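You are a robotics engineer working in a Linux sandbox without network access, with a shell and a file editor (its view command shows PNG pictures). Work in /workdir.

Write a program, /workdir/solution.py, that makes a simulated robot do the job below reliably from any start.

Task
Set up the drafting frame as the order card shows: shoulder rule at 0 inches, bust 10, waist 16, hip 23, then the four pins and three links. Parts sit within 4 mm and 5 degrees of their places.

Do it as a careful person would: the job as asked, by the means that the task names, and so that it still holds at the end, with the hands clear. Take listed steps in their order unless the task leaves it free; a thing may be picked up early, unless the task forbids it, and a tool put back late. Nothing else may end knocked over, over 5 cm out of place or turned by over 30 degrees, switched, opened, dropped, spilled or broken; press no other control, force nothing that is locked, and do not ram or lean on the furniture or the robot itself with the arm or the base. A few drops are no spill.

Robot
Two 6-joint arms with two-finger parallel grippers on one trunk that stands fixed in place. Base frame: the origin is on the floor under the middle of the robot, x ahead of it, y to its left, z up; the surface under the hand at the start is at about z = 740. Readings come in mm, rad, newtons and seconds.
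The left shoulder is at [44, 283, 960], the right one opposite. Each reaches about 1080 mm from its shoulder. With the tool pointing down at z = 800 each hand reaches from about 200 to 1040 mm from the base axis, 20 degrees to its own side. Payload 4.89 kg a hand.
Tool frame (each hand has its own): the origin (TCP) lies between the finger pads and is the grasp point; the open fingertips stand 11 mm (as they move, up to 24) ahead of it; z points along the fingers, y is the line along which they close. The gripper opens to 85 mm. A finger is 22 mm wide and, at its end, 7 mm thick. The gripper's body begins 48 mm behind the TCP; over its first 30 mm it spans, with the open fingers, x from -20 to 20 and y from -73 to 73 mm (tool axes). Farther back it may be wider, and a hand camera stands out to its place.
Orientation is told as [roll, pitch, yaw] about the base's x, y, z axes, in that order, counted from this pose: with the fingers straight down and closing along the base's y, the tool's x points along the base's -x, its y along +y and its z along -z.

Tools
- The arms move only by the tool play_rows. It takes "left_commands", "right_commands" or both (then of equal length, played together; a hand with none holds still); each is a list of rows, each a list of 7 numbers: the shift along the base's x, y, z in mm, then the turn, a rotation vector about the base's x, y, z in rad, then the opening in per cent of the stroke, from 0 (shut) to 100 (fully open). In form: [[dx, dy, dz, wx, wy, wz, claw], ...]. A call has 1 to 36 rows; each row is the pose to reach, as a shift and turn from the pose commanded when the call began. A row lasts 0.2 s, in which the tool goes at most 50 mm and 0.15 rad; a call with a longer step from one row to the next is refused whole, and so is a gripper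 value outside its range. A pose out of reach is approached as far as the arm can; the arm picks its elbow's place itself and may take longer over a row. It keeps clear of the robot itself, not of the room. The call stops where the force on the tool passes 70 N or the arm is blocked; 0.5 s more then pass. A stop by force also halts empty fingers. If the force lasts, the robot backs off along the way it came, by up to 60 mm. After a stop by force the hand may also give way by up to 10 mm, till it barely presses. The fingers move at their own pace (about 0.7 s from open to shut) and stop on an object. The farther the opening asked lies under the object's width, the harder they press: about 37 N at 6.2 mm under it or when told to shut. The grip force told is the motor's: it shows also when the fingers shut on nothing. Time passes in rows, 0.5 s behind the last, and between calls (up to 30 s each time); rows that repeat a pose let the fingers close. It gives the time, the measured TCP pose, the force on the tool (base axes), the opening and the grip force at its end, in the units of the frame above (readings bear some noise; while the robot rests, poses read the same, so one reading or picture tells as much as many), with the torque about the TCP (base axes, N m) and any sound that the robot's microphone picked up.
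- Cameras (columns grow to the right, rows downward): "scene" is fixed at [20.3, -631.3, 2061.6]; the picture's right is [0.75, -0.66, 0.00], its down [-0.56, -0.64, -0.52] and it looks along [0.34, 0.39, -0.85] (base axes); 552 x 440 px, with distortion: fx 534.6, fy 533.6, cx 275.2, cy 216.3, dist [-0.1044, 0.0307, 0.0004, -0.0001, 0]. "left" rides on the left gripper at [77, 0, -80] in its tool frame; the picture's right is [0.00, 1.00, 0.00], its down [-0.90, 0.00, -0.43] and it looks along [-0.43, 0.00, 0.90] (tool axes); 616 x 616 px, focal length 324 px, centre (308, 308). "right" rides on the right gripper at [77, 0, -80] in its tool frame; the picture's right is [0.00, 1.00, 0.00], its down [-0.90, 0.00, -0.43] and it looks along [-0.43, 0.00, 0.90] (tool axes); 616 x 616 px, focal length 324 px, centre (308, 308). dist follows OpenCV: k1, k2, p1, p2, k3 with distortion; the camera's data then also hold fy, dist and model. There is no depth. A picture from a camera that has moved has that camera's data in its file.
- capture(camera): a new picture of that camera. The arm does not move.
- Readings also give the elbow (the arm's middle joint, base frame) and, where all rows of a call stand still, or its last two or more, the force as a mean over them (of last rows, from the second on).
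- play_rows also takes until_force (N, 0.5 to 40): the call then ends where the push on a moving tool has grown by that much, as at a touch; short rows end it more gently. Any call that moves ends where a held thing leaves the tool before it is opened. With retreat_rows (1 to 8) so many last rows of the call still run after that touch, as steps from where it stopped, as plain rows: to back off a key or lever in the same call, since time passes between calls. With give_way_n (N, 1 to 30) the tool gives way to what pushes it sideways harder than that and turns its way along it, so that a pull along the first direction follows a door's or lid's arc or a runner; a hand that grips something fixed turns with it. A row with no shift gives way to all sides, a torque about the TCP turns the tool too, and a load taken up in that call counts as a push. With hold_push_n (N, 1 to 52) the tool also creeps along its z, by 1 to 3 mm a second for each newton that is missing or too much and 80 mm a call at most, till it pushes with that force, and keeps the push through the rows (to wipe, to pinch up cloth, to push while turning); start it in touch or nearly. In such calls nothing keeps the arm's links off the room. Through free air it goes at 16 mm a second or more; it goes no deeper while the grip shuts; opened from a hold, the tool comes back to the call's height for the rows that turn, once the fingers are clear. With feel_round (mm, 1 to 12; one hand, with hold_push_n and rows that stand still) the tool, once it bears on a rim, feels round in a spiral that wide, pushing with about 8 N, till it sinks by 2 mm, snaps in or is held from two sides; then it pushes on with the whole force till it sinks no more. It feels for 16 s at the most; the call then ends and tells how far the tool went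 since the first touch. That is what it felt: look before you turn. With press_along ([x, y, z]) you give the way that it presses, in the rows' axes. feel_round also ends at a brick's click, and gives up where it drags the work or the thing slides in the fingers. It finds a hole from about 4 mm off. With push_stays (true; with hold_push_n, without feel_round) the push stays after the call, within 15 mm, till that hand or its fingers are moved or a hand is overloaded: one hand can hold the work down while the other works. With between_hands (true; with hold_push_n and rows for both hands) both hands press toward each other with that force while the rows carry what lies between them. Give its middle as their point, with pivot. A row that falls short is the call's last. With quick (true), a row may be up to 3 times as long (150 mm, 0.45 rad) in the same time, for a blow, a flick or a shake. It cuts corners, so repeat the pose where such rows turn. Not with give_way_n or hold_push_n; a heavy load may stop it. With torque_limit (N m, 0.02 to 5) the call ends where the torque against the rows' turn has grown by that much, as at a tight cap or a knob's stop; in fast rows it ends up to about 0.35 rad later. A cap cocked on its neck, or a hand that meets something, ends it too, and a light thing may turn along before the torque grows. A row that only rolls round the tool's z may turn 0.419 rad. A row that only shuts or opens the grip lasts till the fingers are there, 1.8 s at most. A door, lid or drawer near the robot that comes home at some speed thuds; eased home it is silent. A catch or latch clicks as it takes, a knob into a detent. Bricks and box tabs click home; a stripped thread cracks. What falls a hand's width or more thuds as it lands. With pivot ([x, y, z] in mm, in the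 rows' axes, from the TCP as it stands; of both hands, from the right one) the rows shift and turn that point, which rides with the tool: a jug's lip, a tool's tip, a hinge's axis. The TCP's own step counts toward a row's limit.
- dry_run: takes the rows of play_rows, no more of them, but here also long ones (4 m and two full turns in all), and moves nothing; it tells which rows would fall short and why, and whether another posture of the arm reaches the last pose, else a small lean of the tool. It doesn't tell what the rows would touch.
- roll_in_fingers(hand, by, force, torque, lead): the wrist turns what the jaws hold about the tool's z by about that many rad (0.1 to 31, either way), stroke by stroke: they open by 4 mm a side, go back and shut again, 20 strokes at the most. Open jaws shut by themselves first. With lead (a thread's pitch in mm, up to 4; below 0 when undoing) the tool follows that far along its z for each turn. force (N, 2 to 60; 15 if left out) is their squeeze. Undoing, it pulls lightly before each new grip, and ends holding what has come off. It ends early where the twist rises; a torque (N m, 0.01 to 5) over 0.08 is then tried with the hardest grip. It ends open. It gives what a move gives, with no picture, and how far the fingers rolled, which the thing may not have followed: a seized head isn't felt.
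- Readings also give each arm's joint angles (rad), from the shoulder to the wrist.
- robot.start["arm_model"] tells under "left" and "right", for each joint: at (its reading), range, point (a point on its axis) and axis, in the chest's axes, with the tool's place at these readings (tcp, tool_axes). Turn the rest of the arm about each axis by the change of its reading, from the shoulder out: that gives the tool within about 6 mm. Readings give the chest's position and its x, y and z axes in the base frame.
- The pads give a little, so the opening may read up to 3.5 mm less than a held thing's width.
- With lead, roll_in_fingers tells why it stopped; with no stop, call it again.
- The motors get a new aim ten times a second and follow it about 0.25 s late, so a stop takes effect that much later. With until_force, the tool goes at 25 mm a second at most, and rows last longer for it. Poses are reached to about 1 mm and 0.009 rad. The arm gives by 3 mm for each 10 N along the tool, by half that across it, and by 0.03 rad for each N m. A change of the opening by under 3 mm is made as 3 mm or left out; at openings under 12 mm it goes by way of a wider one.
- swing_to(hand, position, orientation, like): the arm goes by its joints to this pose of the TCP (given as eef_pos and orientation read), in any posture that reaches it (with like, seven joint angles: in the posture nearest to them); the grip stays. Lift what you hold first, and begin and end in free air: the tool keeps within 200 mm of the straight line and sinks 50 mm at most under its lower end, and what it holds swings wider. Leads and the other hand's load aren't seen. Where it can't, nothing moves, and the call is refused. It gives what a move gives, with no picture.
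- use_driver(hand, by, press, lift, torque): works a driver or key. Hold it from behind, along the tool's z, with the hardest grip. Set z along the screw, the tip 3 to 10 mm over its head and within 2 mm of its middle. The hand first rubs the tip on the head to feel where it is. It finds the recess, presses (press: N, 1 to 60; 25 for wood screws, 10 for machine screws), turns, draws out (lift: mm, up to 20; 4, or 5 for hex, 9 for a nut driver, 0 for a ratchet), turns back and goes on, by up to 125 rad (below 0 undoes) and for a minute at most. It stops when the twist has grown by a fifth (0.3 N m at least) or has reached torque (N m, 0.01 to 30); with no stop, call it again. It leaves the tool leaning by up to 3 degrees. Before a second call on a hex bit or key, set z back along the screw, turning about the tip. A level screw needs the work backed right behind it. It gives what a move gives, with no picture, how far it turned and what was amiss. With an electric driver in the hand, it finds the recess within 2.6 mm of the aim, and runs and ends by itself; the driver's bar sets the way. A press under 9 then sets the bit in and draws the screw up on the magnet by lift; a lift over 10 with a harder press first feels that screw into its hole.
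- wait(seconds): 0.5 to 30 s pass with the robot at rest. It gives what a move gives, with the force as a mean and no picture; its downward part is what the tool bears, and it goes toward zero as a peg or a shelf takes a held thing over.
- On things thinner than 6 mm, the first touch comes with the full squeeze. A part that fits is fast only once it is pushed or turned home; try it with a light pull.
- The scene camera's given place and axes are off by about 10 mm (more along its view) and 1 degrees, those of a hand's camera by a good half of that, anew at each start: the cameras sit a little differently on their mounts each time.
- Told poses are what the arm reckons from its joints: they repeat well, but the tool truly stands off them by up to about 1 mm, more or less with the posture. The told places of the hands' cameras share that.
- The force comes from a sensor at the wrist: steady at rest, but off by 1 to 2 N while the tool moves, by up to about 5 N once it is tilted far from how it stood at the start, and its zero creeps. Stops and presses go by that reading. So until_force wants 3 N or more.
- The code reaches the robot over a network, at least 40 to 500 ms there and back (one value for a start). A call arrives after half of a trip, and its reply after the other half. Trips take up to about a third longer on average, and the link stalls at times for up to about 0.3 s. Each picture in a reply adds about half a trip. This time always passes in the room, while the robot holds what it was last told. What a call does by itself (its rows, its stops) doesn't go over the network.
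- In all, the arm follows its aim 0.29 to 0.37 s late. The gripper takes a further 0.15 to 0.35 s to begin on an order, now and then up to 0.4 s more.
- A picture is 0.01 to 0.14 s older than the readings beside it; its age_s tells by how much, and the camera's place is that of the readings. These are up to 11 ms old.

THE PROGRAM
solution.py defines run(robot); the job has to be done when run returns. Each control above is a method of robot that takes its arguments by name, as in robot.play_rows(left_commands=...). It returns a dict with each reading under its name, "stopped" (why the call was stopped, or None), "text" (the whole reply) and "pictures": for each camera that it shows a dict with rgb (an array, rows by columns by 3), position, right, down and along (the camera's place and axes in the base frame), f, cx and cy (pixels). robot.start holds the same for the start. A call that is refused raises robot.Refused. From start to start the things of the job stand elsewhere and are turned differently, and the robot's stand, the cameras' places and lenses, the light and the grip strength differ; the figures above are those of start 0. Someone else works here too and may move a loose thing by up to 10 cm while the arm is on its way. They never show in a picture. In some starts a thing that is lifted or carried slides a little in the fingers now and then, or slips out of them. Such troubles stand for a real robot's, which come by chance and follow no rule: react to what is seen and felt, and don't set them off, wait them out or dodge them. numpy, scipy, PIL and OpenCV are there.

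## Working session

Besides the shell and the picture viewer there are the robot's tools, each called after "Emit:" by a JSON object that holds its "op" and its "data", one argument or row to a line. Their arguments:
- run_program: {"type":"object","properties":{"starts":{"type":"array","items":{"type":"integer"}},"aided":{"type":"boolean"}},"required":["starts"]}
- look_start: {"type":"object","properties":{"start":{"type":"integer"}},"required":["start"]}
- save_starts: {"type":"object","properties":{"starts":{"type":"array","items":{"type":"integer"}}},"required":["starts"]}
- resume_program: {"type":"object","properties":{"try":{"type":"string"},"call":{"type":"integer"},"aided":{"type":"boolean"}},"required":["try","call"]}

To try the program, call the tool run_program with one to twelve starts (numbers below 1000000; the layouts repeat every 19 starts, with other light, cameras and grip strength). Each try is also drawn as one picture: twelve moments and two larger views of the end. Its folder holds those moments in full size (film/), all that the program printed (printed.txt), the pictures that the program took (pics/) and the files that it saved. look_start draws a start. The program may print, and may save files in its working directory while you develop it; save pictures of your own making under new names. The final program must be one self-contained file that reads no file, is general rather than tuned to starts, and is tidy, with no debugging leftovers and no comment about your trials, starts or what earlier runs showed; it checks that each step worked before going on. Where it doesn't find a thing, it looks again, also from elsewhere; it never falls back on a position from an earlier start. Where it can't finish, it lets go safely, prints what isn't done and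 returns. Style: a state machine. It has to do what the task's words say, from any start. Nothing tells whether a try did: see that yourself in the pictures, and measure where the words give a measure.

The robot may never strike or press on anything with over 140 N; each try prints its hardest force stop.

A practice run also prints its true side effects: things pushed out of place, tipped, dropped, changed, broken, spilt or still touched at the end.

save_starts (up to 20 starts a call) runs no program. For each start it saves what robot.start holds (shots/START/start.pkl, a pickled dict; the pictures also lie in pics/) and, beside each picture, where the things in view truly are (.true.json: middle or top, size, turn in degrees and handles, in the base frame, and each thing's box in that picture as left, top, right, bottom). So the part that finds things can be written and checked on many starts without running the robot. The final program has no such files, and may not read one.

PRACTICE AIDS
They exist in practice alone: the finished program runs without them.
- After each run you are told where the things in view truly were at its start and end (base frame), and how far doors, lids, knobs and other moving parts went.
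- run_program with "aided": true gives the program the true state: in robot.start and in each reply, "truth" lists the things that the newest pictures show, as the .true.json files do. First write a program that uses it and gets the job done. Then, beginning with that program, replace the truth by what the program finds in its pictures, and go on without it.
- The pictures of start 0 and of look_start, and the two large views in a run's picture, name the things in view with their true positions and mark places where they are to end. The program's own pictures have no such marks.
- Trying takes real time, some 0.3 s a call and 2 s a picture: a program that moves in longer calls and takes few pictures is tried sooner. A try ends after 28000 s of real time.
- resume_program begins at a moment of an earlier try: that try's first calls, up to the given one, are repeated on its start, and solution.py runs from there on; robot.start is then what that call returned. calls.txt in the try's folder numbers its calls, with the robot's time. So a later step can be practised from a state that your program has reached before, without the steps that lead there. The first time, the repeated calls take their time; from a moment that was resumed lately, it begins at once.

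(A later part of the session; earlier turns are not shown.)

Emit:
{"op": "run_program", "data": {
  "starts": [125,126,127,128,129,130,131,132,133,134,135,136],
  "aided": true
}}

```text
start 125: the program ran to its end; ended at 850 s after 488 calls; force stops 0; side effects: none; picture: runs/021_start125/film.png
truly, at the start (base frame, mm): drafting board middle [810.0, -104.0, 754.0], turned -89.0 degrees; white shoulder rule middle [834.0, 348.0, 757.0], turned -90.0 degrees; width pin middle [680.0, -621.0, 768.0], turned 90.0 degrees; yellow bust rule middle [833.0, 472.0, 757.0], turned -90.0 degrees; width pin middle [720.0, -702.0, 748.0], turned 3.0 degrees; green waist rule middle [834.0, 286.0, 757.0], turned -90.0 degrees; width pin middle [768.0, -660.0, 761.0], turned -98.0 degrees; blue hip rule middle [833.0, 410.0, 757.0], turned -90.0 degrees; width pin middle [860.0, -621.0, 768.0], turned 90.0 degrees; long link middle [800.0, -475.0, 760.0], turned 0.0 degrees; short link middle [800.0, -525.0, 760.0], turned 0.0 degrees; medium link middle [800.0, -575.0, 760.0], turned 0.0 degrees; link board middle [800.0, -553.0, 748.0], turned -90.0 degrees
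truly, at the end (base frame, mm): drafting board middle [810.0, -104.0, 754.0], turned -89.0 degrees; white shoulder rule middle [813.0, 188.0, 759.0], turned -89.0 degrees; width pin middle [888.0, 189.0, 776.0], turned 165.0 degrees; yellow bust rule middle [817.0, -67.0, 759.0], turned -89.0 degrees; width pin middle [973.0, -394.0, 776.0], turned -119.0 degrees; green waist rule middle [819.0, -218.0, 759.0], turned -89.0 degrees; width pin middle [943.0, -65.0, 776.0], turned -46.0 degrees; blue hip rule middle [822.0, -396.0, 759.0], turned -89.0 degrees; long link middle [916.0, 63.0, 778.0], turned 102.0 degrees; short link middle [918.0, -141.0, 787.0], turned -108.0 degrees; medium link middle [934.0, -306.0, 778.0], turned -66.0 degrees
drop: shoulder rule at y 437
shoulder rule: DROPPED
drop: hip rule at y 179
hip rule: DROPPED
drop: bust pin at y -513
bust pin: DROPPED
drop: waist pin at y -301
waist pin: DROPPED
drop: waist pin at y -114
waist pin: DROPPED
drop: short link at y -421
short link: DROPPED
The drafting frame is set up.

start 126: the program ran to its end; ended at 1566 s after 767 calls; force stops 0; side effects: none; picture: runs/021_start126/film.png
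truly, at the start (base frame, mm): drafting board middle [717.0, 49.0, 754.0], turned -90.0 degrees; white shoulder rule middle [706.0, 489.0, 757.0], turned -89.0 degrees; width pin middle [582.0, -544.0, 748.0], turned -3.0 degrees; yellow bust rule middle [690.0, 609.0, 757.0], turned 96.0 degrees; width pin middle [660.0, -478.0, 768.0], turned 89.0 degrees; green waist rule middle [707.0, 427.0, 757.0], turned -89.0 degrees; width pin middle [708.0, -547.0, 748.0], turned -2.0 degrees; blue hip rule middle [705.0, 551.0, 757.0], turned -89.0 degrees; width pin middle [780.0, -481.0, 768.0], turned 89.0 degrees; long link middle [723.0, -333.0, 760.0], turned -1.0 degrees; short link middle [722.0, -383.0, 760.0], turned -1.0 degrees; medium link middle [721.0, -433.0, 760.0], turned -1.0 degrees; link board middle [721.0, -411.0, 748.0], turned -91.0 degrees; rule board middle [706.0, 520.0, 746.0], turned -89.0 degrees
truly, at the end (base frame, mm): drafting board middle [717.0, 49.0, 754.0], turned -90.0 degrees; white shoulder rule middle [726.0, 340.0, 759.0], turned -90.0 degrees; yellow bust rule middle [725.0, 87.0, 759.0], turned -90.0 degrees; green waist rule middle [725.0, -66.0, 759.0], turned -90.0 degrees; blue hip rule middle [723.0, -244.0, 759.0], turned -90.0 degrees; medium link middle [837.0, -156.0, 778.0], turned -67.0 degrees; rule board middle [706.0, 520.0, 746.0], turned -89.0 degrees
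drop: shoulder pin at y 74
shoulder pin: DROPPED
drop: bust pin at y -512
bust pin: DROPPED
drop: bust pin at y -272
bust pin: DROPPED
hip pin: (right hand): the held thing left the tool
hip pin: it is no longer where it was
hip pin: the part is not between the fingers
drop: long link at y -136
long link: DROPPED
drop: short link at y -109
short link: (right hand): the held thing left the tool
short link: it was not found
short link: it was not found
short link: it was not found
Not done: short link

start 127: the program ran to its end; ended at 658 s after 385 calls; force stops 0; side effects: none; picture: runs/021_start127/film.png
truly, at the start (base frame, mm): drafting board middle [755.0, -93.0, 754.0], turned -91.0 degrees; white shoulder rule middle [768.0, 352.0, 757.0], turned -90.0 degrees; width pin middle [646.0, -632.0, 768.0], turned 94.0 degrees; yellow bust rule middle [737.0, 505.0, 755.0], turned -83.0 degrees; width pin middle [706.0, -627.0, 768.0], turned 94.0 degrees; green waist rule middle [768.0, 290.0, 757.0], turned -90.0 degrees; width pin middle [758.0, -708.0, 748.0], turned -171.0 degrees; blue hip rule middle [768.0, 414.0, 757.0], turned -90.0 degrees; width pin middle [825.0, -619.0, 768.0], turned 94.0 degrees; long link middle [788.0, -482.0, 760.0], turned -174.0 degrees; short link middle [759.0, -527.0, 760.0], turned 4.0 degrees; medium link middle [762.0, -577.0, 760.0], turned 4.0 degrees; link board middle [761.0, -555.0, 748.0], turned -86.0 degrees; rule board middle [768.0, 383.0, 746.0], turned -90.0 degrees
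truly, at the end (base frame, mm): drafting board middle [755.0, -93.0, 754.0], turned -91.0 degrees; white shoulder rule middle [769.0, 198.0, 759.0], turned -91.0 degrees; yellow bust rule middle [763.0, -55.0, 759.0], turned -91.0 degrees; width pin middle [889.0, -57.0, 776.0], turned 138.0 degrees; green waist rule middle [760.0, -207.0, 759.0], turned -91.0 degrees; blue hip rule middle [756.0, -385.0, 759.0], turned -91.0 degrees; width pin middle [844.0, 197.0, 776.0], turned 162.0 degrees; long link middle [866.0, 69.0, 778.0], turned -80.0 degrees; short link middle [862.0, -132.0, 787.0], turned 70.0 degrees; medium link middle [871.0, -297.0, 778.0], turned -68.0 degrees
waist rule: the fingers did not close on it
drop: long link at y -360
long link: DROPPED
The drafting frame is set up.

start 128: the program ran to its end; ended at 838 s after 487 calls; force stops 0; side effects: none; picture: runs/021_start128/film.png
truly, at the start (base frame, mm): drafting board middle [678.0, 63.0, 754.0], turned -90.0 degrees; white shoulder rule middle [668.0, 502.0, 757.0], turned -90.0 degrees; width pin middle [501.0, -533.0, 748.0], turned -4.0 degrees; yellow bust rule middle [668.0, 626.0, 757.0], turned -90.0 degrees; width pin middle [553.0, -535.0, 748.0], turned 5.0 degrees; green waist rule middle [668.0, 440.0, 757.0], turned -90.0 degrees; width pin middle [640.0, -463.0, 768.0], turned 89.0 degrees; blue hip rule middle [668.0, 564.0, 757.0], turned -90.0 degrees; width pin middle [785.0, -511.0, 761.0], turned 21.0 degrees; long link middle [642.0, -317.0, 760.0], turned -1.0 degrees; short link middle [641.0, -367.0, 760.0], turned -1.0 degrees; medium link middle [641.0, -417.0, 760.0], turned -1.0 degrees; link board middle [641.0, -395.0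, 748.0], turned -91.0 degrees; rule board middle [668.0, 533.0, 746.0], turned -90.0 degrees
truly, at the end (base frame, mm): drafting board middle [678.0, 63.0, 754.0], turned -90.0 degrees; white shoulder rule middle [683.0, 355.0, 759.0], turned -90.0 degrees; width pin middle [811.0, 102.0, 776.0], turned 177.0 degrees; yellow bust rule middle [685.0, 101.0, 759.0], turned -90.0 degrees; green waist rule middle [686.0, -52.0, 759.0], turned -90.0 degrees; blue hip rule middle [688.0, -229.0, 759.0], turned -89.0 degrees; width pin middle [758.0, 356.0, 776.0], turned 169.0 degrees; long link middle [785.0, 228.0, 778.0], turned -78.0 degrees; short link middle [786.0, 25.0, 787.0], turned 72.0 degrees; medium link middle [801.0, -140.0, 778.0], turned -66.0 degrees; rule board middle [668.0, 533.0, 746.0], turned -90.0 degrees; link board middle [641.0, -395.0, 748.0], turned -91.0 degrees
solution.py:2454: UserWarning: Gimbal lock detected. Setting third angle to zero since it is not possible to uniquely determine all angles.
  try: after(self, r, time.process_time() - t, *a)
drop: bust rule at y 248
bust rule: DROPPED
drop: shoulder pin at y -274
shoulder pin: DROPPED
drop: shoulder pin at y 292
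shoulder pin: DROPPED
drop: waist pin at y -293
waist pin: DROPPED
nudge: pin right tip [-9. 22.  4.] by [ 12. -28.   0.] [596.8 -94.6 761.5] r[   0.9   90. 
The drafting frame is set up.

start 129: the program ran to its end; ended at 740 s after 391 calls; force stops 0; side effects: none; picture: runs/021_start129/film.png
truly, at the start (base frame, mm): drafting board middle [717.0, 58.0, 754.0], turned -91.0 degrees; white shoulder rule middle [718.0, 502.0, 757.0], turned -90.0 degrees; width pin middle [531.0, -448.0, 761.0], turned -19.0 degrees; yellow bust rule middle [718.0, 626.0, 757.0], turned -90.0 degrees; width pin middle [584.0, -511.0, 761.0], turned -56.0 degrees; green waist rule middle [718.0, 440.0, 757.0], turned -90.0 degrees; width pin middle [700.0, -471.0, 768.0], turned 90.0 degrees; blue hip rule middle [718.0, 564.0, 757.0], turned -90.0 degrees; width pin middle [760.0, -471.0, 768.0], turned 90.0 degrees; long link middle [700.0, -325.0, 760.0], turned 0.0 degrees; short link middle [700.0, -375.0, 760.0], turned 0.0 degrees; medium link middle [700.0, -425.0, 760.0], turned 0.0 degrees; link board middle [700.0, -403.0, 748.0], turned -90.0 degrees; rule board middle [718.0, 533.0, 746.0], turned -90.0 degrees; order card middle [1031.0, 39.0, 873.0], turned -90.0 degrees
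truly, at the end (base frame, mm): drafting board middle [717.0, 58.0, 754.0], turned -91.0 degrees; white shoulder rule middle [728.0, 350.0, 759.0], turned -91.0 degrees; yellow bust rule middle [725.0, 96.0, 759.0], turned -91.0 degrees; green waist rule middle [722.0, -56.0, 759.0], turned -91.0 degrees; width pin middle [851.0, 93.0, 776.0], turned 130.0 degrees; blue hip rule middle [720.0, -234.0, 759.0], turned -91.0 degrees; width pin middle [803.0, 349.0, 776.0], turned 151.0 degrees; long link middle [827.0, 221.0, 778.0], turned 100.0 degrees; short link middle [823.0, 17.0, 787.0], turned -109.0 degrees; medium link middle [835.0, -147.0, 778.0], turned -67.0 degrees; rule board middle [718.0, 533.0, 746.0], turned -90.0 degrees
drop: shoulder pin at y -115
shoulder pin: DROPPED
drop: long link at y -41
long link: DROPPED
drop: long link at y -13
long link: DROPPED
long link: (right hand): the held thing left the tool
short link: it is no longer where it was
The drafting frame is set up.

start 130: the program ran to its end; ended at 1195 s after 627 calls; force stops 0; side effects: none; picture: runs/021_start130/film.png
truly, at the start (base frame, mm): drafting board middle [766.0, 50.0, 754.0], turned -92.0 degrees; white shoulder rule middle [755.0, 493.0, 757.0], turned -91.0 degrees; width pin middle [640.0, -470.0, 768.0], turned 91.0 degrees; yellow bust rule middle [757.0, 617.0, 757.0], turned -91.0 degrees; width pin middle [679.0, -508.0, 761.0], turned -1.0 degrees; green waist rule middle [754.0, 431.0, 757.0], turned -91.0 degrees; width pin middle [760.0, -469.0, 768.0], turned 91.0 degrees; blue hip rule middle [756.0, 555.0, 757.0], turned -91.0 degrees; width pin middle [892.0, -552.0, 748.0], turned 1.0 degrees; long link middle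 [759.0, -323.0, 760.0], turned 1.0 degrees; short link middle [759.0, -373.0, 760.0], turned 1.0 degrees; medium link middle [760.0, -423.0, 760.0], turned 1.0 degrees; link board middle [759.0, -401.0, 748.0], turned -89.0 degrees; rule board middle [755.0, 524.0, 746.0], turned -91.0 degrees
truly, at the end (base frame, mm): drafting board middle [766.0, 50.0, 754.0], turned -92.0 degrees; white shoulder rule middle [783.0, 341.0, 759.0], turned -92.0 degrees; width pin middle [916.0, -245.0, 776.0], turned 113.0 degrees; yellow bust rule middle [775.0, 87.0, 759.0], turned -92.0 degrees; width pin middle [901.0, 83.0, 776.0], turned -64.0 degrees; green waist rule middle [771.0, -64.0, 759.0], turned -92.0 degrees; width pin middle [857.0, 339.0, 776.0], turned 148.0 degrees; blue hip rule middle [765.0, -241.0, 759.0], turned -91.0 degrees; long link middle [879.0, 210.0, 778.0], turned 100.0 degrees; short link middle [874.0, 9.0, 787.0], turned -110.0 degrees; medium link middle [881.0, -156.0, 778.0], turned -69.0 degrees
solution.py:2454: UserWarning: Gimbal lock detected. Setting third angle to zero since it is not possible to uniquely determine all angles.
  try: after(self, r, time.process_time() - t, *a)
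waist rule: (left hand): the held thing left the tool
drop: waist rule at y 18
waist rule: DROPPED
drop: bust pin at y -428
bust pin: DROPPED
drop: bust pin at y 37
bust pin: DROPPED
drop: waist pin at y -419
waist pin: DROPPED
drop: waist pin at y -312
waist pin: DROPPED
nudge: pin None [ 691.5 -295.7  745.6] r[  3.1  80.8 153.3] 1.0s
hip pin: the fingers cannot get at it
nudge: pin right tip [23. -1.  4.] by [-90.   3.   0.] [ 690.7 -296.3  747.5] r[-86.   85.
nudge: pin right tip [30.  2. -5.] by [-30.   1.   0.] [ 608.3 -294.8  748.1] r[174.8  90.
drop: long link at y -276
long link: DROPPED
long link: (right hand): the held thing left the tool
The drafting frame is set up.

start 131: the program ran to its end; ended at 1573 s after 1106 calls; force stops 0; side effects: none; picture: runs/021_start131/film.png
truly, at the start (base frame, mm): drafting board middle [761.0, -85.0, 754.0], turned -90.0 degrees; white shoulder rule middle [768.0, 352.0, 757.0], turned -90.0 degrees; width pin middle [689.0, -658.0, 761.0], turned 53.0 degrees; yellow bust rule middle [768.0, 476.0, 757.0], turned -90.0 degrees; width pin middle [690.0, -614.0, 768.0], turned 94.0 degrees; green waist rule middle [768.0, 290.0, 757.0], turned -90.0 degrees; width pin middle [750.0, -610.0, 768.0], turned 94.0 degrees; blue hip rule middle [768.0, 414.0, 757.0], turned -90.0 degrees; width pin middle [778.0, -705.0, 748.0], turned -180.0 degrees; long link middle [740.0, -464.0, 760.0], turned 4.0 degrees; short link middle [743.0, -514.0, 760.0], turned 4.0 degrees; medium link middle [747.0, -564.0, 760.0], turned 4.0 degrees; rule board middle [768.0, 383.0, 746.0], turned -90.0 degrees; link board middle [745.0, -542.0, 748.0], turned -86.0 degrees
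truly, at the end (base frame, mm): drafting board middle [761.0, -85.0, 754.0], turned -90.0 degrees; white shoulder rule middle [769.0, 208.0, 759.0], turned -90.0 degrees; width pin middle [974.0, -328.0, 748.0], turned -38.0 degrees; yellow bust rule middle [769.0, -46.0, 759.0], turned -90.0 degrees; width pin middle [895.0, -46.0, 776.0], turned 134.0 degrees; green waist rule middle [769.0, -200.0, 759.0], turned -90.0 degrees; blue hip rule middle [769.0, -377.0, 759.0], turned -90.0 degrees; width pin middle [844.0, -199.0, 776.0], turned -28.0 degrees; long link middle [740.0, -464.0, 760.0], turned 4.0 degrees; short link middle [743.0, -514.0, 760.0], turned 4.0 degrees; medium link middle [747.0, -564.0, 760.0], turned 4.0 degrees
341
waist pin: DROPPED
nudge: pin right tip [-22.   3.   4.] by [170.   0.   0.] [ 771.3 -429.7  746.8] r[-163.2 
nudge: pin None [ 972.7 -327.6  747.4] r[-179.4   90.    43.3] 1.0s
hip pin: the fingers cannot get at it
nudge: pin None [ 978.5 -322.1  747.5] r[  -6.9   90.  -137.2] 0.7s
hip pin: the fingers cannot get at it
nudge: pin None [ 978.1 -321.7  747.5] r[   5.9   90.  -122.7] 1.1s
hip pin: the fingers cannot get at it
nudge: pin None [ 978.  -322.1  747.4] r[  -2.3   90.  -132. ] 1.1s
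hip pin: the fingers cannot get at it
nudge: pin None [ 978.1 -321.9  747.6] r[   1.4   90.  -127.8] 1.2s
hip pin: the fingers cannot get at it
nudge: pin None [ 978.5 -322.1  747.3] r[  -1.9   90.  -132.1] 0.6s
hip pin: the fingers cannot get at it
nudge: pin None [ 977.8 -321.9  747.6] r[   5.5   90.  -123.3] 1.2s
hip pin: the fingers cannot get at it
nudge: pin None [ 978.4 -321.9  747.5] r[  -2.4   90.  -131.9] 0.6s
hip pin: the fingers cannot get at it
nudge: pin None [ 977.8 -321.8  747.6] r[   5.4   90.  -122.9] 1.0s
hip pin: the fingers cannot get at it
nudge: pin None [ 978.3 -321.7  747.4] r[  -2.8   90.  -131.9] 1.0s
hip pin: the fingers cannot get at it
nudge: pin None [ 977.8 -321.7  747.5] r[  -3.4   90.  -131.4] 1.1s
hip pin: the fingers cannot get at it
nudge: pin None [ 977.9 -321.7  747.6] r[   5.6   90.  -122.7] 1.0s
hip pin: the fingers cannot get at it
nudge: pin None [ 978.1 -322.   747.5] r[   1.7   90.  -127.4] 1.1s
hip pin: the fingers cannot get at it
nudge: pin None [ 978.2 -322.   747.5] r[  -2.4   90.  -131.9] 1.1s
hip pin: the fingers cannot get at it
nudge: pin None [ 977.9 -322.   747.5] r[  -6.3   90.  -136.3] 1.0s
hip pin: the fingers cannot get at it
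nudge: pin None [ 977.9 -321.9  747.7] r[   5.6   90.  -122.7] 1.2s
hip pin: the fingers cannot get at it
nudge: pin None [ 977.9 -321.6  747.5] r[   5.9   90.  -122.4] 1.1s
hip pin: the fingers cannot get at it
nudge: pin None [ 978.1 -321.8  747.5] r[   5.4   90.  -122.6] 1.1s
hip pin: the fingers cannot get at it
nudge: pin None [ 977.8 -321.9  747.6] r[   5.3   90.  -122.4] 1.2s
hip pin: the fingers cannot get at it
nudge: pin None [ 978.4 -322.   747.4] r[  -6.6   90.  -136.3] 0.6s
hip pin: the fingers cannot get at it
nudge: pin None [ 978.4 -321.7  747.6] r[   5.5   90.  -122.5] 0.6s
hip pin: the fingers cannot get at it
nudge: pin None [ 977.9 -321.9  747.5] r[   5.9   90.  -123. ] 1.1s
hip pin: the fingers cannot get at it
Not done: hip pin, long link, medium link, short link

start 132: the program ran to its end; ended at 1146 s after 625 calls; force stops 0; side effects: none; picture: runs/021_start132/film.png
truly, at the start (base frame, mm): drafting board middle [718.0, -97.0, 754.0], turned -89.0 degrees; white shoulder rule middle [725.0, 347.0, 757.0], turned -90.0 degrees; width pin middle [532.0, -656.0, 761.0], turned -115.0 degrees; yellow bust rule middle [711.0, 505.0, 755.0], turned -107.0 degrees; width pin middle [624.0, -660.0, 761.0], turned -6.0 degrees; green waist rule middle [725.0, 285.0, 757.0], turned -90.0 degrees; width pin middle [751.0, -716.0, 761.0], turned -47.0 degrees; blue hip rule middle [725.0, 409.0, 757.0], turned -90.0 degrees; width pin middle [823.0, -702.0, 748.0], turned -177.0 degrees; long link middle [706.0, -470.0, 760.0], turned 1.0 degrees; short link middle [707.0, -520.0, 760.0], turned 1.0 degrees; medium link middle [708.0, -570.0, 760.0], turned 1.0 degrees; link board middle [708.0, -548.0, 748.0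], turned -89.0 degrees
truly, at the end (base frame, mm): drafting board middle [718.0, -97.0, 754.0], turned -89.0 degrees; white shoulder rule middle [721.0, 195.0, 759.0], turned -89.0 degrees; width pin middle [796.0, 196.0, 776.0], turned -51.0 degrees; yellow bust rule middle [725.0, -58.0, 759.0], turned -89.0 degrees; green waist rule middle [727.0, -211.0, 759.0], turned -89.0 degrees; width pin middle [850.0, -56.0, 776.0], turned 9.0 degrees; blue hip rule middle [730.0, -388.0, 759.0], turned -89.0 degrees; long link middle [823.0, 70.0, 778.0], turned 102.0 degrees; short link middle [826.0, -132.0, 787.0], turned 73.0 degrees; medium link middle [841.0, -296.0, 778.0], turned -66.0 degrees; link board middle [708.0, -549.0, 748.0], turned -89.0 degrees
solution.py:2454: UserWarning: Gimbal lock detected. Setting third angle to zero since it is not possible to uniquely determine all angles.
  try: after(self, r, time.process_time() - t, *a)
shoulder rule: (left hand): the held thing left the tool
drop: bust rule at y 112
bust rule: DROPPED
drop: bust pin at y -168
bust pin: DROPPED
drop: bust pin at y -35
bust pin: DROPPED
waist pin: (right hand): the held thing left the tool
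drop: waist pin at y 33
waist pin: DROPPED
waist pin: (right hand): the held thing left the tool
waist pin: (right hand): the held thing left the tool
waist pin: it is no longer where it was
nudge: pin left tip [16. 17.  4.] by [-21. -22.   0.] [679.1 -83.7 762.5] r[   0.1   90.  
drop: long link at y -10
long link: DROPPED
drop: long link at y 3
long link: DROPPED
The drafting frame is set up.

start 133: the program ran to its end; ended at 652 s after 333 calls; force stops 0; side effects: none; picture: runs/021_start133/film.png
truly, at the start (base frame, mm): drafting board middle [609.0, 44.0, 754.0], turned -91.0 degrees; white shoulder rule middle [613.0, 498.0, 757.0], turned -83.0 degrees; width pin middle [435.0, -492.0, 761.0], turned -38.0 degrees; yellow bust rule middle [599.0, 621.0, 757.0], turned -83.0 degrees; width pin middle [520.0, -547.0, 748.0], turned -179.0 degrees; green waist rule middle [620.0, 437.0, 757.0], turned -83.0 degrees; width pin middle [574.0, -510.0, 761.0], turned 103.0 degrees; blue hip rule middle [606.0, 560.0, 757.0], turned -83.0 degrees; width pin middle [660.0, -471.0, 768.0], turned 90.0 degrees; long link middle [600.0, -325.0, 760.0], turned 0.0 degrees; short link middle [600.0, -375.0, 760.0], turned 0.0 degrees; medium link middle [600.0, -425.0, 760.0], turned 0.0 degrees; link board middle [600.0, -403.0, 748.0], turned -90.0 degrees; order card middle [912.0, 65.0, 873.0], turned -90.0 degrees; rule board middle [609.0, 529.0, 746.0], turned -83.0 degrees
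truly, at the end (base frame, mm): drafting board middle [609.0, 44.0, 754.0], turned -91.0 degrees; white shoulder rule middle [622.0, 336.0, 759.0], turned -91.0 degrees; yellow bust rule middle [617.0, 81.0, 759.0], turned -91.0 degrees; green waist rule middle [613.0, -70.0, 759.0], turned -91.0 degrees; width pin middle [743.0, 79.0, 776.0], turned -139.0 degrees; blue hip rule middle [610.0, -248.0, 759.0], turned -91.0 degrees; width pin middle [697.0, 334.0, 776.0], turned 147.0 degrees; long link middle [720.0, 205.0, 778.0], turned 100.0 degrees; short link middle [716.0, 4.0, 787.0], turned 70.0 degrees; medium link middle [724.0, -161.0, 778.0], turned -68.0 degrees; rule board middle [609.0, 529.0, 746.0], turned -83.0 degrees; link board middle [600.0, -403.0, 748.0], turned -90.0 degrees
drop: waist rule at y 318
waist rule: DROPPED
drop: hip pin at y -536
hip pin: DROPPED
The drafting frame is set up.

start 134: the program ran to its end; ended at 800 s after 413 calls; force stops 0; side effects: none; picture: runs/021_start134/film.png
truly, at the start (base frame, mm): drafting board middle [671.0, 61.0, 754.0], turned -89.0 degrees; white shoulder rule middle [668.0, 502.0, 757.0], turned -90.0 degrees; width pin middle [528.0, -457.0, 768.0], turned 91.0 degrees; yellow bust rule middle [661.0, 661.0, 755.0], turned 74.0 degrees; width pin middle [624.0, -539.0, 748.0], turned 7.0 degrees; green waist rule middle [668.0, 440.0, 757.0], turned -90.0 degrees; width pin middle [802.0, -574.0, 761.0], turned 76.0 degrees; blue hip rule middle [668.0, 564.0, 757.0], turned -90.0 degrees; width pin middle [708.0, -454.0, 768.0], turned 91.0 degrees; long link middle [646.0, -309.0, 760.0], turned 1.0 degrees; short link middle [659.0, -370.0, 760.0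], turned 180.0 degrees; medium link middle [648.0, -409.0, 760.0], turned 1.0 degrees; link board middle [647.0, -387.0, 748.0], turned -89.0 degrees; rule board middle [668.0, 533.0, 746.0], turned -90.0 degrees; order card middle [995.0, 38.0, 873.0], turned -96.0 degrees
truly, at the end (base frame, mm): drafting board middle [671.0, 61.0, 754.0], turned -89.0 degrees; white shoulder rule middle [674.0, 354.0, 759.0], turned -89.0 degrees; yellow bust rule middle [678.0, 99.0, 759.0], turned -89.0 degrees; green waist rule middle [681.0, -53.0, 759.0], turned -89.0 degrees; width pin middle [803.0, 101.0, 776.0], turned 122.0 degrees; blue hip rule middle [684.0, -230.0, 759.0], turned -89.0 degrees; width pin middle [749.0, 355.0, 776.0], turned 120.0 degrees; long link middle [776.0, 227.0, 778.0], turned -78.0 degrees; short link middle [780.0, 25.0, 787.0], turned -107.0 degrees; medium link middle [796.0, -139.0, 778.0], turned -66.0 degrees; rule board middle [668.0, 533.0, 746.0], turned -90.0 degrees; link board middle [647.0, -387.0, 748.0], turned -89.0 degrees
drop: bust rule at y 38
bust rule: DROPPED
drop: shoulder pin at y -233
shoulder pin: DROPPED
drop: shoulder pin at y -7
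shoulder pin: DROPPED
drop: hip pin at y -246
hip pin: DROPPED
The drafting frame is set up.

start 135: the program ran to its end; ended at 1520 s after 778 calls; force stops 0; side effects: none; picture: runs/021_start135/film.png
truly, at the start (base frame, mm): drafting board middle [611.0, 59.0, 754.0], turned -87.0 degrees; white shoulder rule middle [618.0, 502.0, 757.0], turned -90.0 degrees; width pin middle [410.0, -461.0, 748.0], turned -91.0 degrees; yellow bust rule middle [618.0, 626.0, 757.0], turned -90.0 degrees; width pin middle [554.0, -509.0, 761.0], turned -4.0 degrees; green waist rule middle [618.0, 440.0, 757.0], turned -90.0 degrees; width pin middle [624.0, -511.0, 761.0], turned -105.0 degrees; blue hip rule middle [618.0, 564.0, 757.0], turned -90.0 degrees; width pin middle [666.0, -464.0, 768.0], turned 91.0 degrees; long link middle [603.0, -320.0, 760.0], turned 1.0 degrees; short link middle [604.0, -370.0, 760.0], turned 1.0 degrees; medium link middle [605.0, -420.0, 760.0], turned 1.0 degrees; link board middle [605.0, -398.0, 748.0], turned -89.0 degrees; order card middle [960.0, 65.0, 873.0], turned -99.0 degrees
truly, at the end (base frame, mm): drafting board middle [611.0, 59.0, 754.0], turned -87.0 degrees; white shoulder rule middle [605.0, 352.0, 759.0], turned -87.0 degrees; yellow bust rule middle [617.0, 97.0, 759.0], turned -88.0 degrees; green waist rule middle [623.0, -55.0, 759.0], turned -88.0 degrees; width pin middle [679.0, 355.0, 776.0], turned 44.0 degrees; blue hip rule middle [632.0, -232.0, 759.0], turned -87.0 degrees; width pin middle [742.0, 102.0, 776.0], turned -92.0 degrees; long link middle [711.0, 228.0, 778.0], turned 104.0 degrees; short link middle [720.0, 24.0, 787.0], turned 74.0 degrees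; medium link middle [740.0, -139.0, 778.0], turned -64.0 degrees; rule board middle [618.0, 533.0, 746.0], turned -90.0 degrees; link board middle [597.0, -397.0, 748.0], turned -88.0 degrees
solution.py:2454: UserWarning: Gimbal lock detected. Setting third angle to zero since it is not possible to uniquely determine all angles.
  try: after(self, r, time.process_time() - t, *a)
drop: shoulder rule at y 292
shoulder rule: DROPPED
shoulder rule: (left hand): the held thing left the tool
waist rule: (left hand): the held thing left the tool
drop: waist rule at y 140
waist rule: DROPPED
drop: shoulder pin at y -348
shoulder pin: DROPPED
shoulder pin: (right hand): the held thing left the tool
drop: shoulder pin at y 292
shoulder pin: DROPPED
nudge: pin right tip [-30.  -4.  -4.] by [210.  10.   0.] [ 589.5 -284.2  748.3] r[-177.9 
drop: hip pin at y -339
hip pin: DROPPED
nudge: long link right tip [-108.   -2.    5.] by [-60.  -1.   0.] [ 624.9 -340.7  760. ] 
nudge: long link right tip [-108.   -5.    5.] by [60.  3.  0.] [ 606.1 -338.7  759.9] r[-
drop: long link at y -282
long link: DROPPED
drop: long link at y -63
long link: DROPPED
long link: (left hand): the held thing left the tool
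drop: short link at y -164
short link: DROPPED
drop: short link at y -79
short link: DROPPED
The drafting frame is set up.

start 136: the program ran to its end; ended at 967 s after 508 calls; force stops 0; side effects: none; picture: runs/021_start136/film.png
truly, at the start (base frame, mm): drafting board middle [707.0, 0.0, 754.0], turned -89.0 degrees; white shoulder rule middle [724.0, 451.0, 757.0], turned -89.0 degrees; width pin middle [577.0, -591.0, 748.0], turned 1.0 degrees; yellow bust rule middle [698.0, 597.0, 757.0], turned 84.0 degrees; width pin middle [640.0, -521.0, 768.0], turned 90.0 degrees; green waist rule middle [725.0, 389.0, 757.0], turned -89.0 degrees; width pin middle [732.0, -591.0, 761.0], turned 12.0 degrees; blue hip rule middle [722.0, 513.0, 757.0], turned -89.0 degrees; width pin middle [814.0, -588.0, 748.0], turned -179.0 degrees; long link middle [700.0, -375.0, 760.0], turned 0.0 degrees; short link middle [700.0, -425.0, 760.0], turned 0.0 degrees; medium link middle [700.0, -475.0, 760.0], turned 0.0 degrees; link board middle [700.0, -453.0, 748.0], turned -90.0 degrees; rule board middle [723.0, 482.0, 746.0], turned -89.0 degrees
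truly, at the end (base frame, mm): drafting board middle [707.0, 0.0, 754.0], turned -89.0 degrees; white shoulder rule middle [709.0, 293.0, 759.0], turned -88.0 degrees; yellow bust rule middle [714.0, 38.0, 759.0], turned -89.0 degrees; width pin middle [784.0, 295.0, 776.0], turned 166.0 degrees; green waist rule middle [717.0, -115.0, 759.0], turned -89.0 degrees; width pin middle [840.0, 41.0, 776.0], turned 59.0 degrees; blue hip rule middle [720.0, -292.0, 759.0], turned -89.0 degrees; long link middle [812.0, 168.0, 778.0], turned -78.0 degrees; short link middle [815.0, -37.0, 787.0], turned 72.0 degrees; medium link middle [831.0, -201.0, 778.0], turned -66.0 degrees
drop: shoulder rule at y 321
shoulder rule: DROPPED
drop: bust rule at y 567
bust rule: DROPPED
drop: hip rule at y 219
hip rule: DROPPED
drop: long link at y 11
long link: DROPPED
drop: medium link at y -473
medium link: DROPPED
drop: medium link at y -268
medium link: DROPPED
The drafting frame is set up.
```

```bash
cd /workdir && ls && wc -l src/*.py && ls runs 2>/dev/null | tail -30; cat mis.sh ln.sh
```

```text
all_truth.txt
base.py
build.py
core.py
crop.py
dev.py
ln.sh
log.sh
m1.py
m2.py
m3.py
m4.py
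m5.py
m6.py
m7.py
m8.py
mis.sh
mkres.py
mont.py
off.py
pics
proto.py
runs
shots
show.py
solution.py
src
start0
stress.py
sub.py
t1.py
t10.py
t11.py
t12.py
t13.py
t14.py
t15.py
t16.py
t17.py
t18.py
t19.py
t2.py
t20.py
t21.py
t22.py
t23.py
t24.py
t25.py
t26.py
t3.py
t30.py
t31.py
t32.py
t33.py
t34.py
t35.py
t36.py
t37.py
t38.py
t39.py
t4.py
t40.py
t41.py
t42.py
t43.py
t44.py
t45.py
t46.py
t47.py
t5.py
t6.py
t7.py
t8.py
t9.py
tmp
tr.py
   217 src/a_geometry.py
   602 src/b_vision.py
   167 src/c_arm.py
   379 src/d_bench.py
   391 src/e_plan.py
   644 src/f_job.py
  2400 total
016_start107
017_start108
017_start109
017_start110
017_start111
017_start112
017_start113
017_start114
017_start115
018_start116
019_start117
020_start118
020_start119
020_start120
020_start121
020_start122
020_start123
020_start124
021_start125
021_start126
021_start127
021_start128
021_start129
021_start130
021_start131
021_start132
021_start133
021_start134
021_start135
021_start136
#!/bin/bash
# mis.sh run : mishaps, plans and retries
for d in runs/$1*; do [ -f $d/log.txt ] && cp $d/log.txt $d/printed.txt; echo "== $d"; grep -nE "^[a-z][a-z ]*: |^STRAIGHTEN|^Not done|^The |Traceback|Error|TOUCH|force on the tool" $d/printed.txt | awk '!(/force on the tool changed/ && /until_force/) || /gap 20.0/ && 0 || !/err \[[^]]* [0-5]\.[0-9]?\]/' | sed 's/stopped in row \([0-9]*\) ([a-z]* hand): the force on the tool changed[^=]*t=/TOUCH\1 t=/; s/  */ /g' | cut -c1-${W:-170} | uniq -f1 | head -${N:-30}; done
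#!/bin/bash
# ln.sh run from to (line numbers)
f=$(ls -d runs/$1*|head -1)/printed.txt
sed -n "$2,$3p" $f | grep -vE "play n=[0-9]*  -> None|^ +(board|rule tray|link tray|(long|medium|short) link) \[" | sed 's/stopped in row \([0-9]*\) ([a-z]* hand): the force on the tool changed[^=]*t=/TOUCH\1 t=/; s/  */ /g; s/\[ /[/g; s/TRUE/T/; s/-0\. /0 /g; s/\. / /g; s/\.\]/]/g; s/\.0,/,/g; s/\.0\]/]/g' | cut -c1-${W:-200}
```

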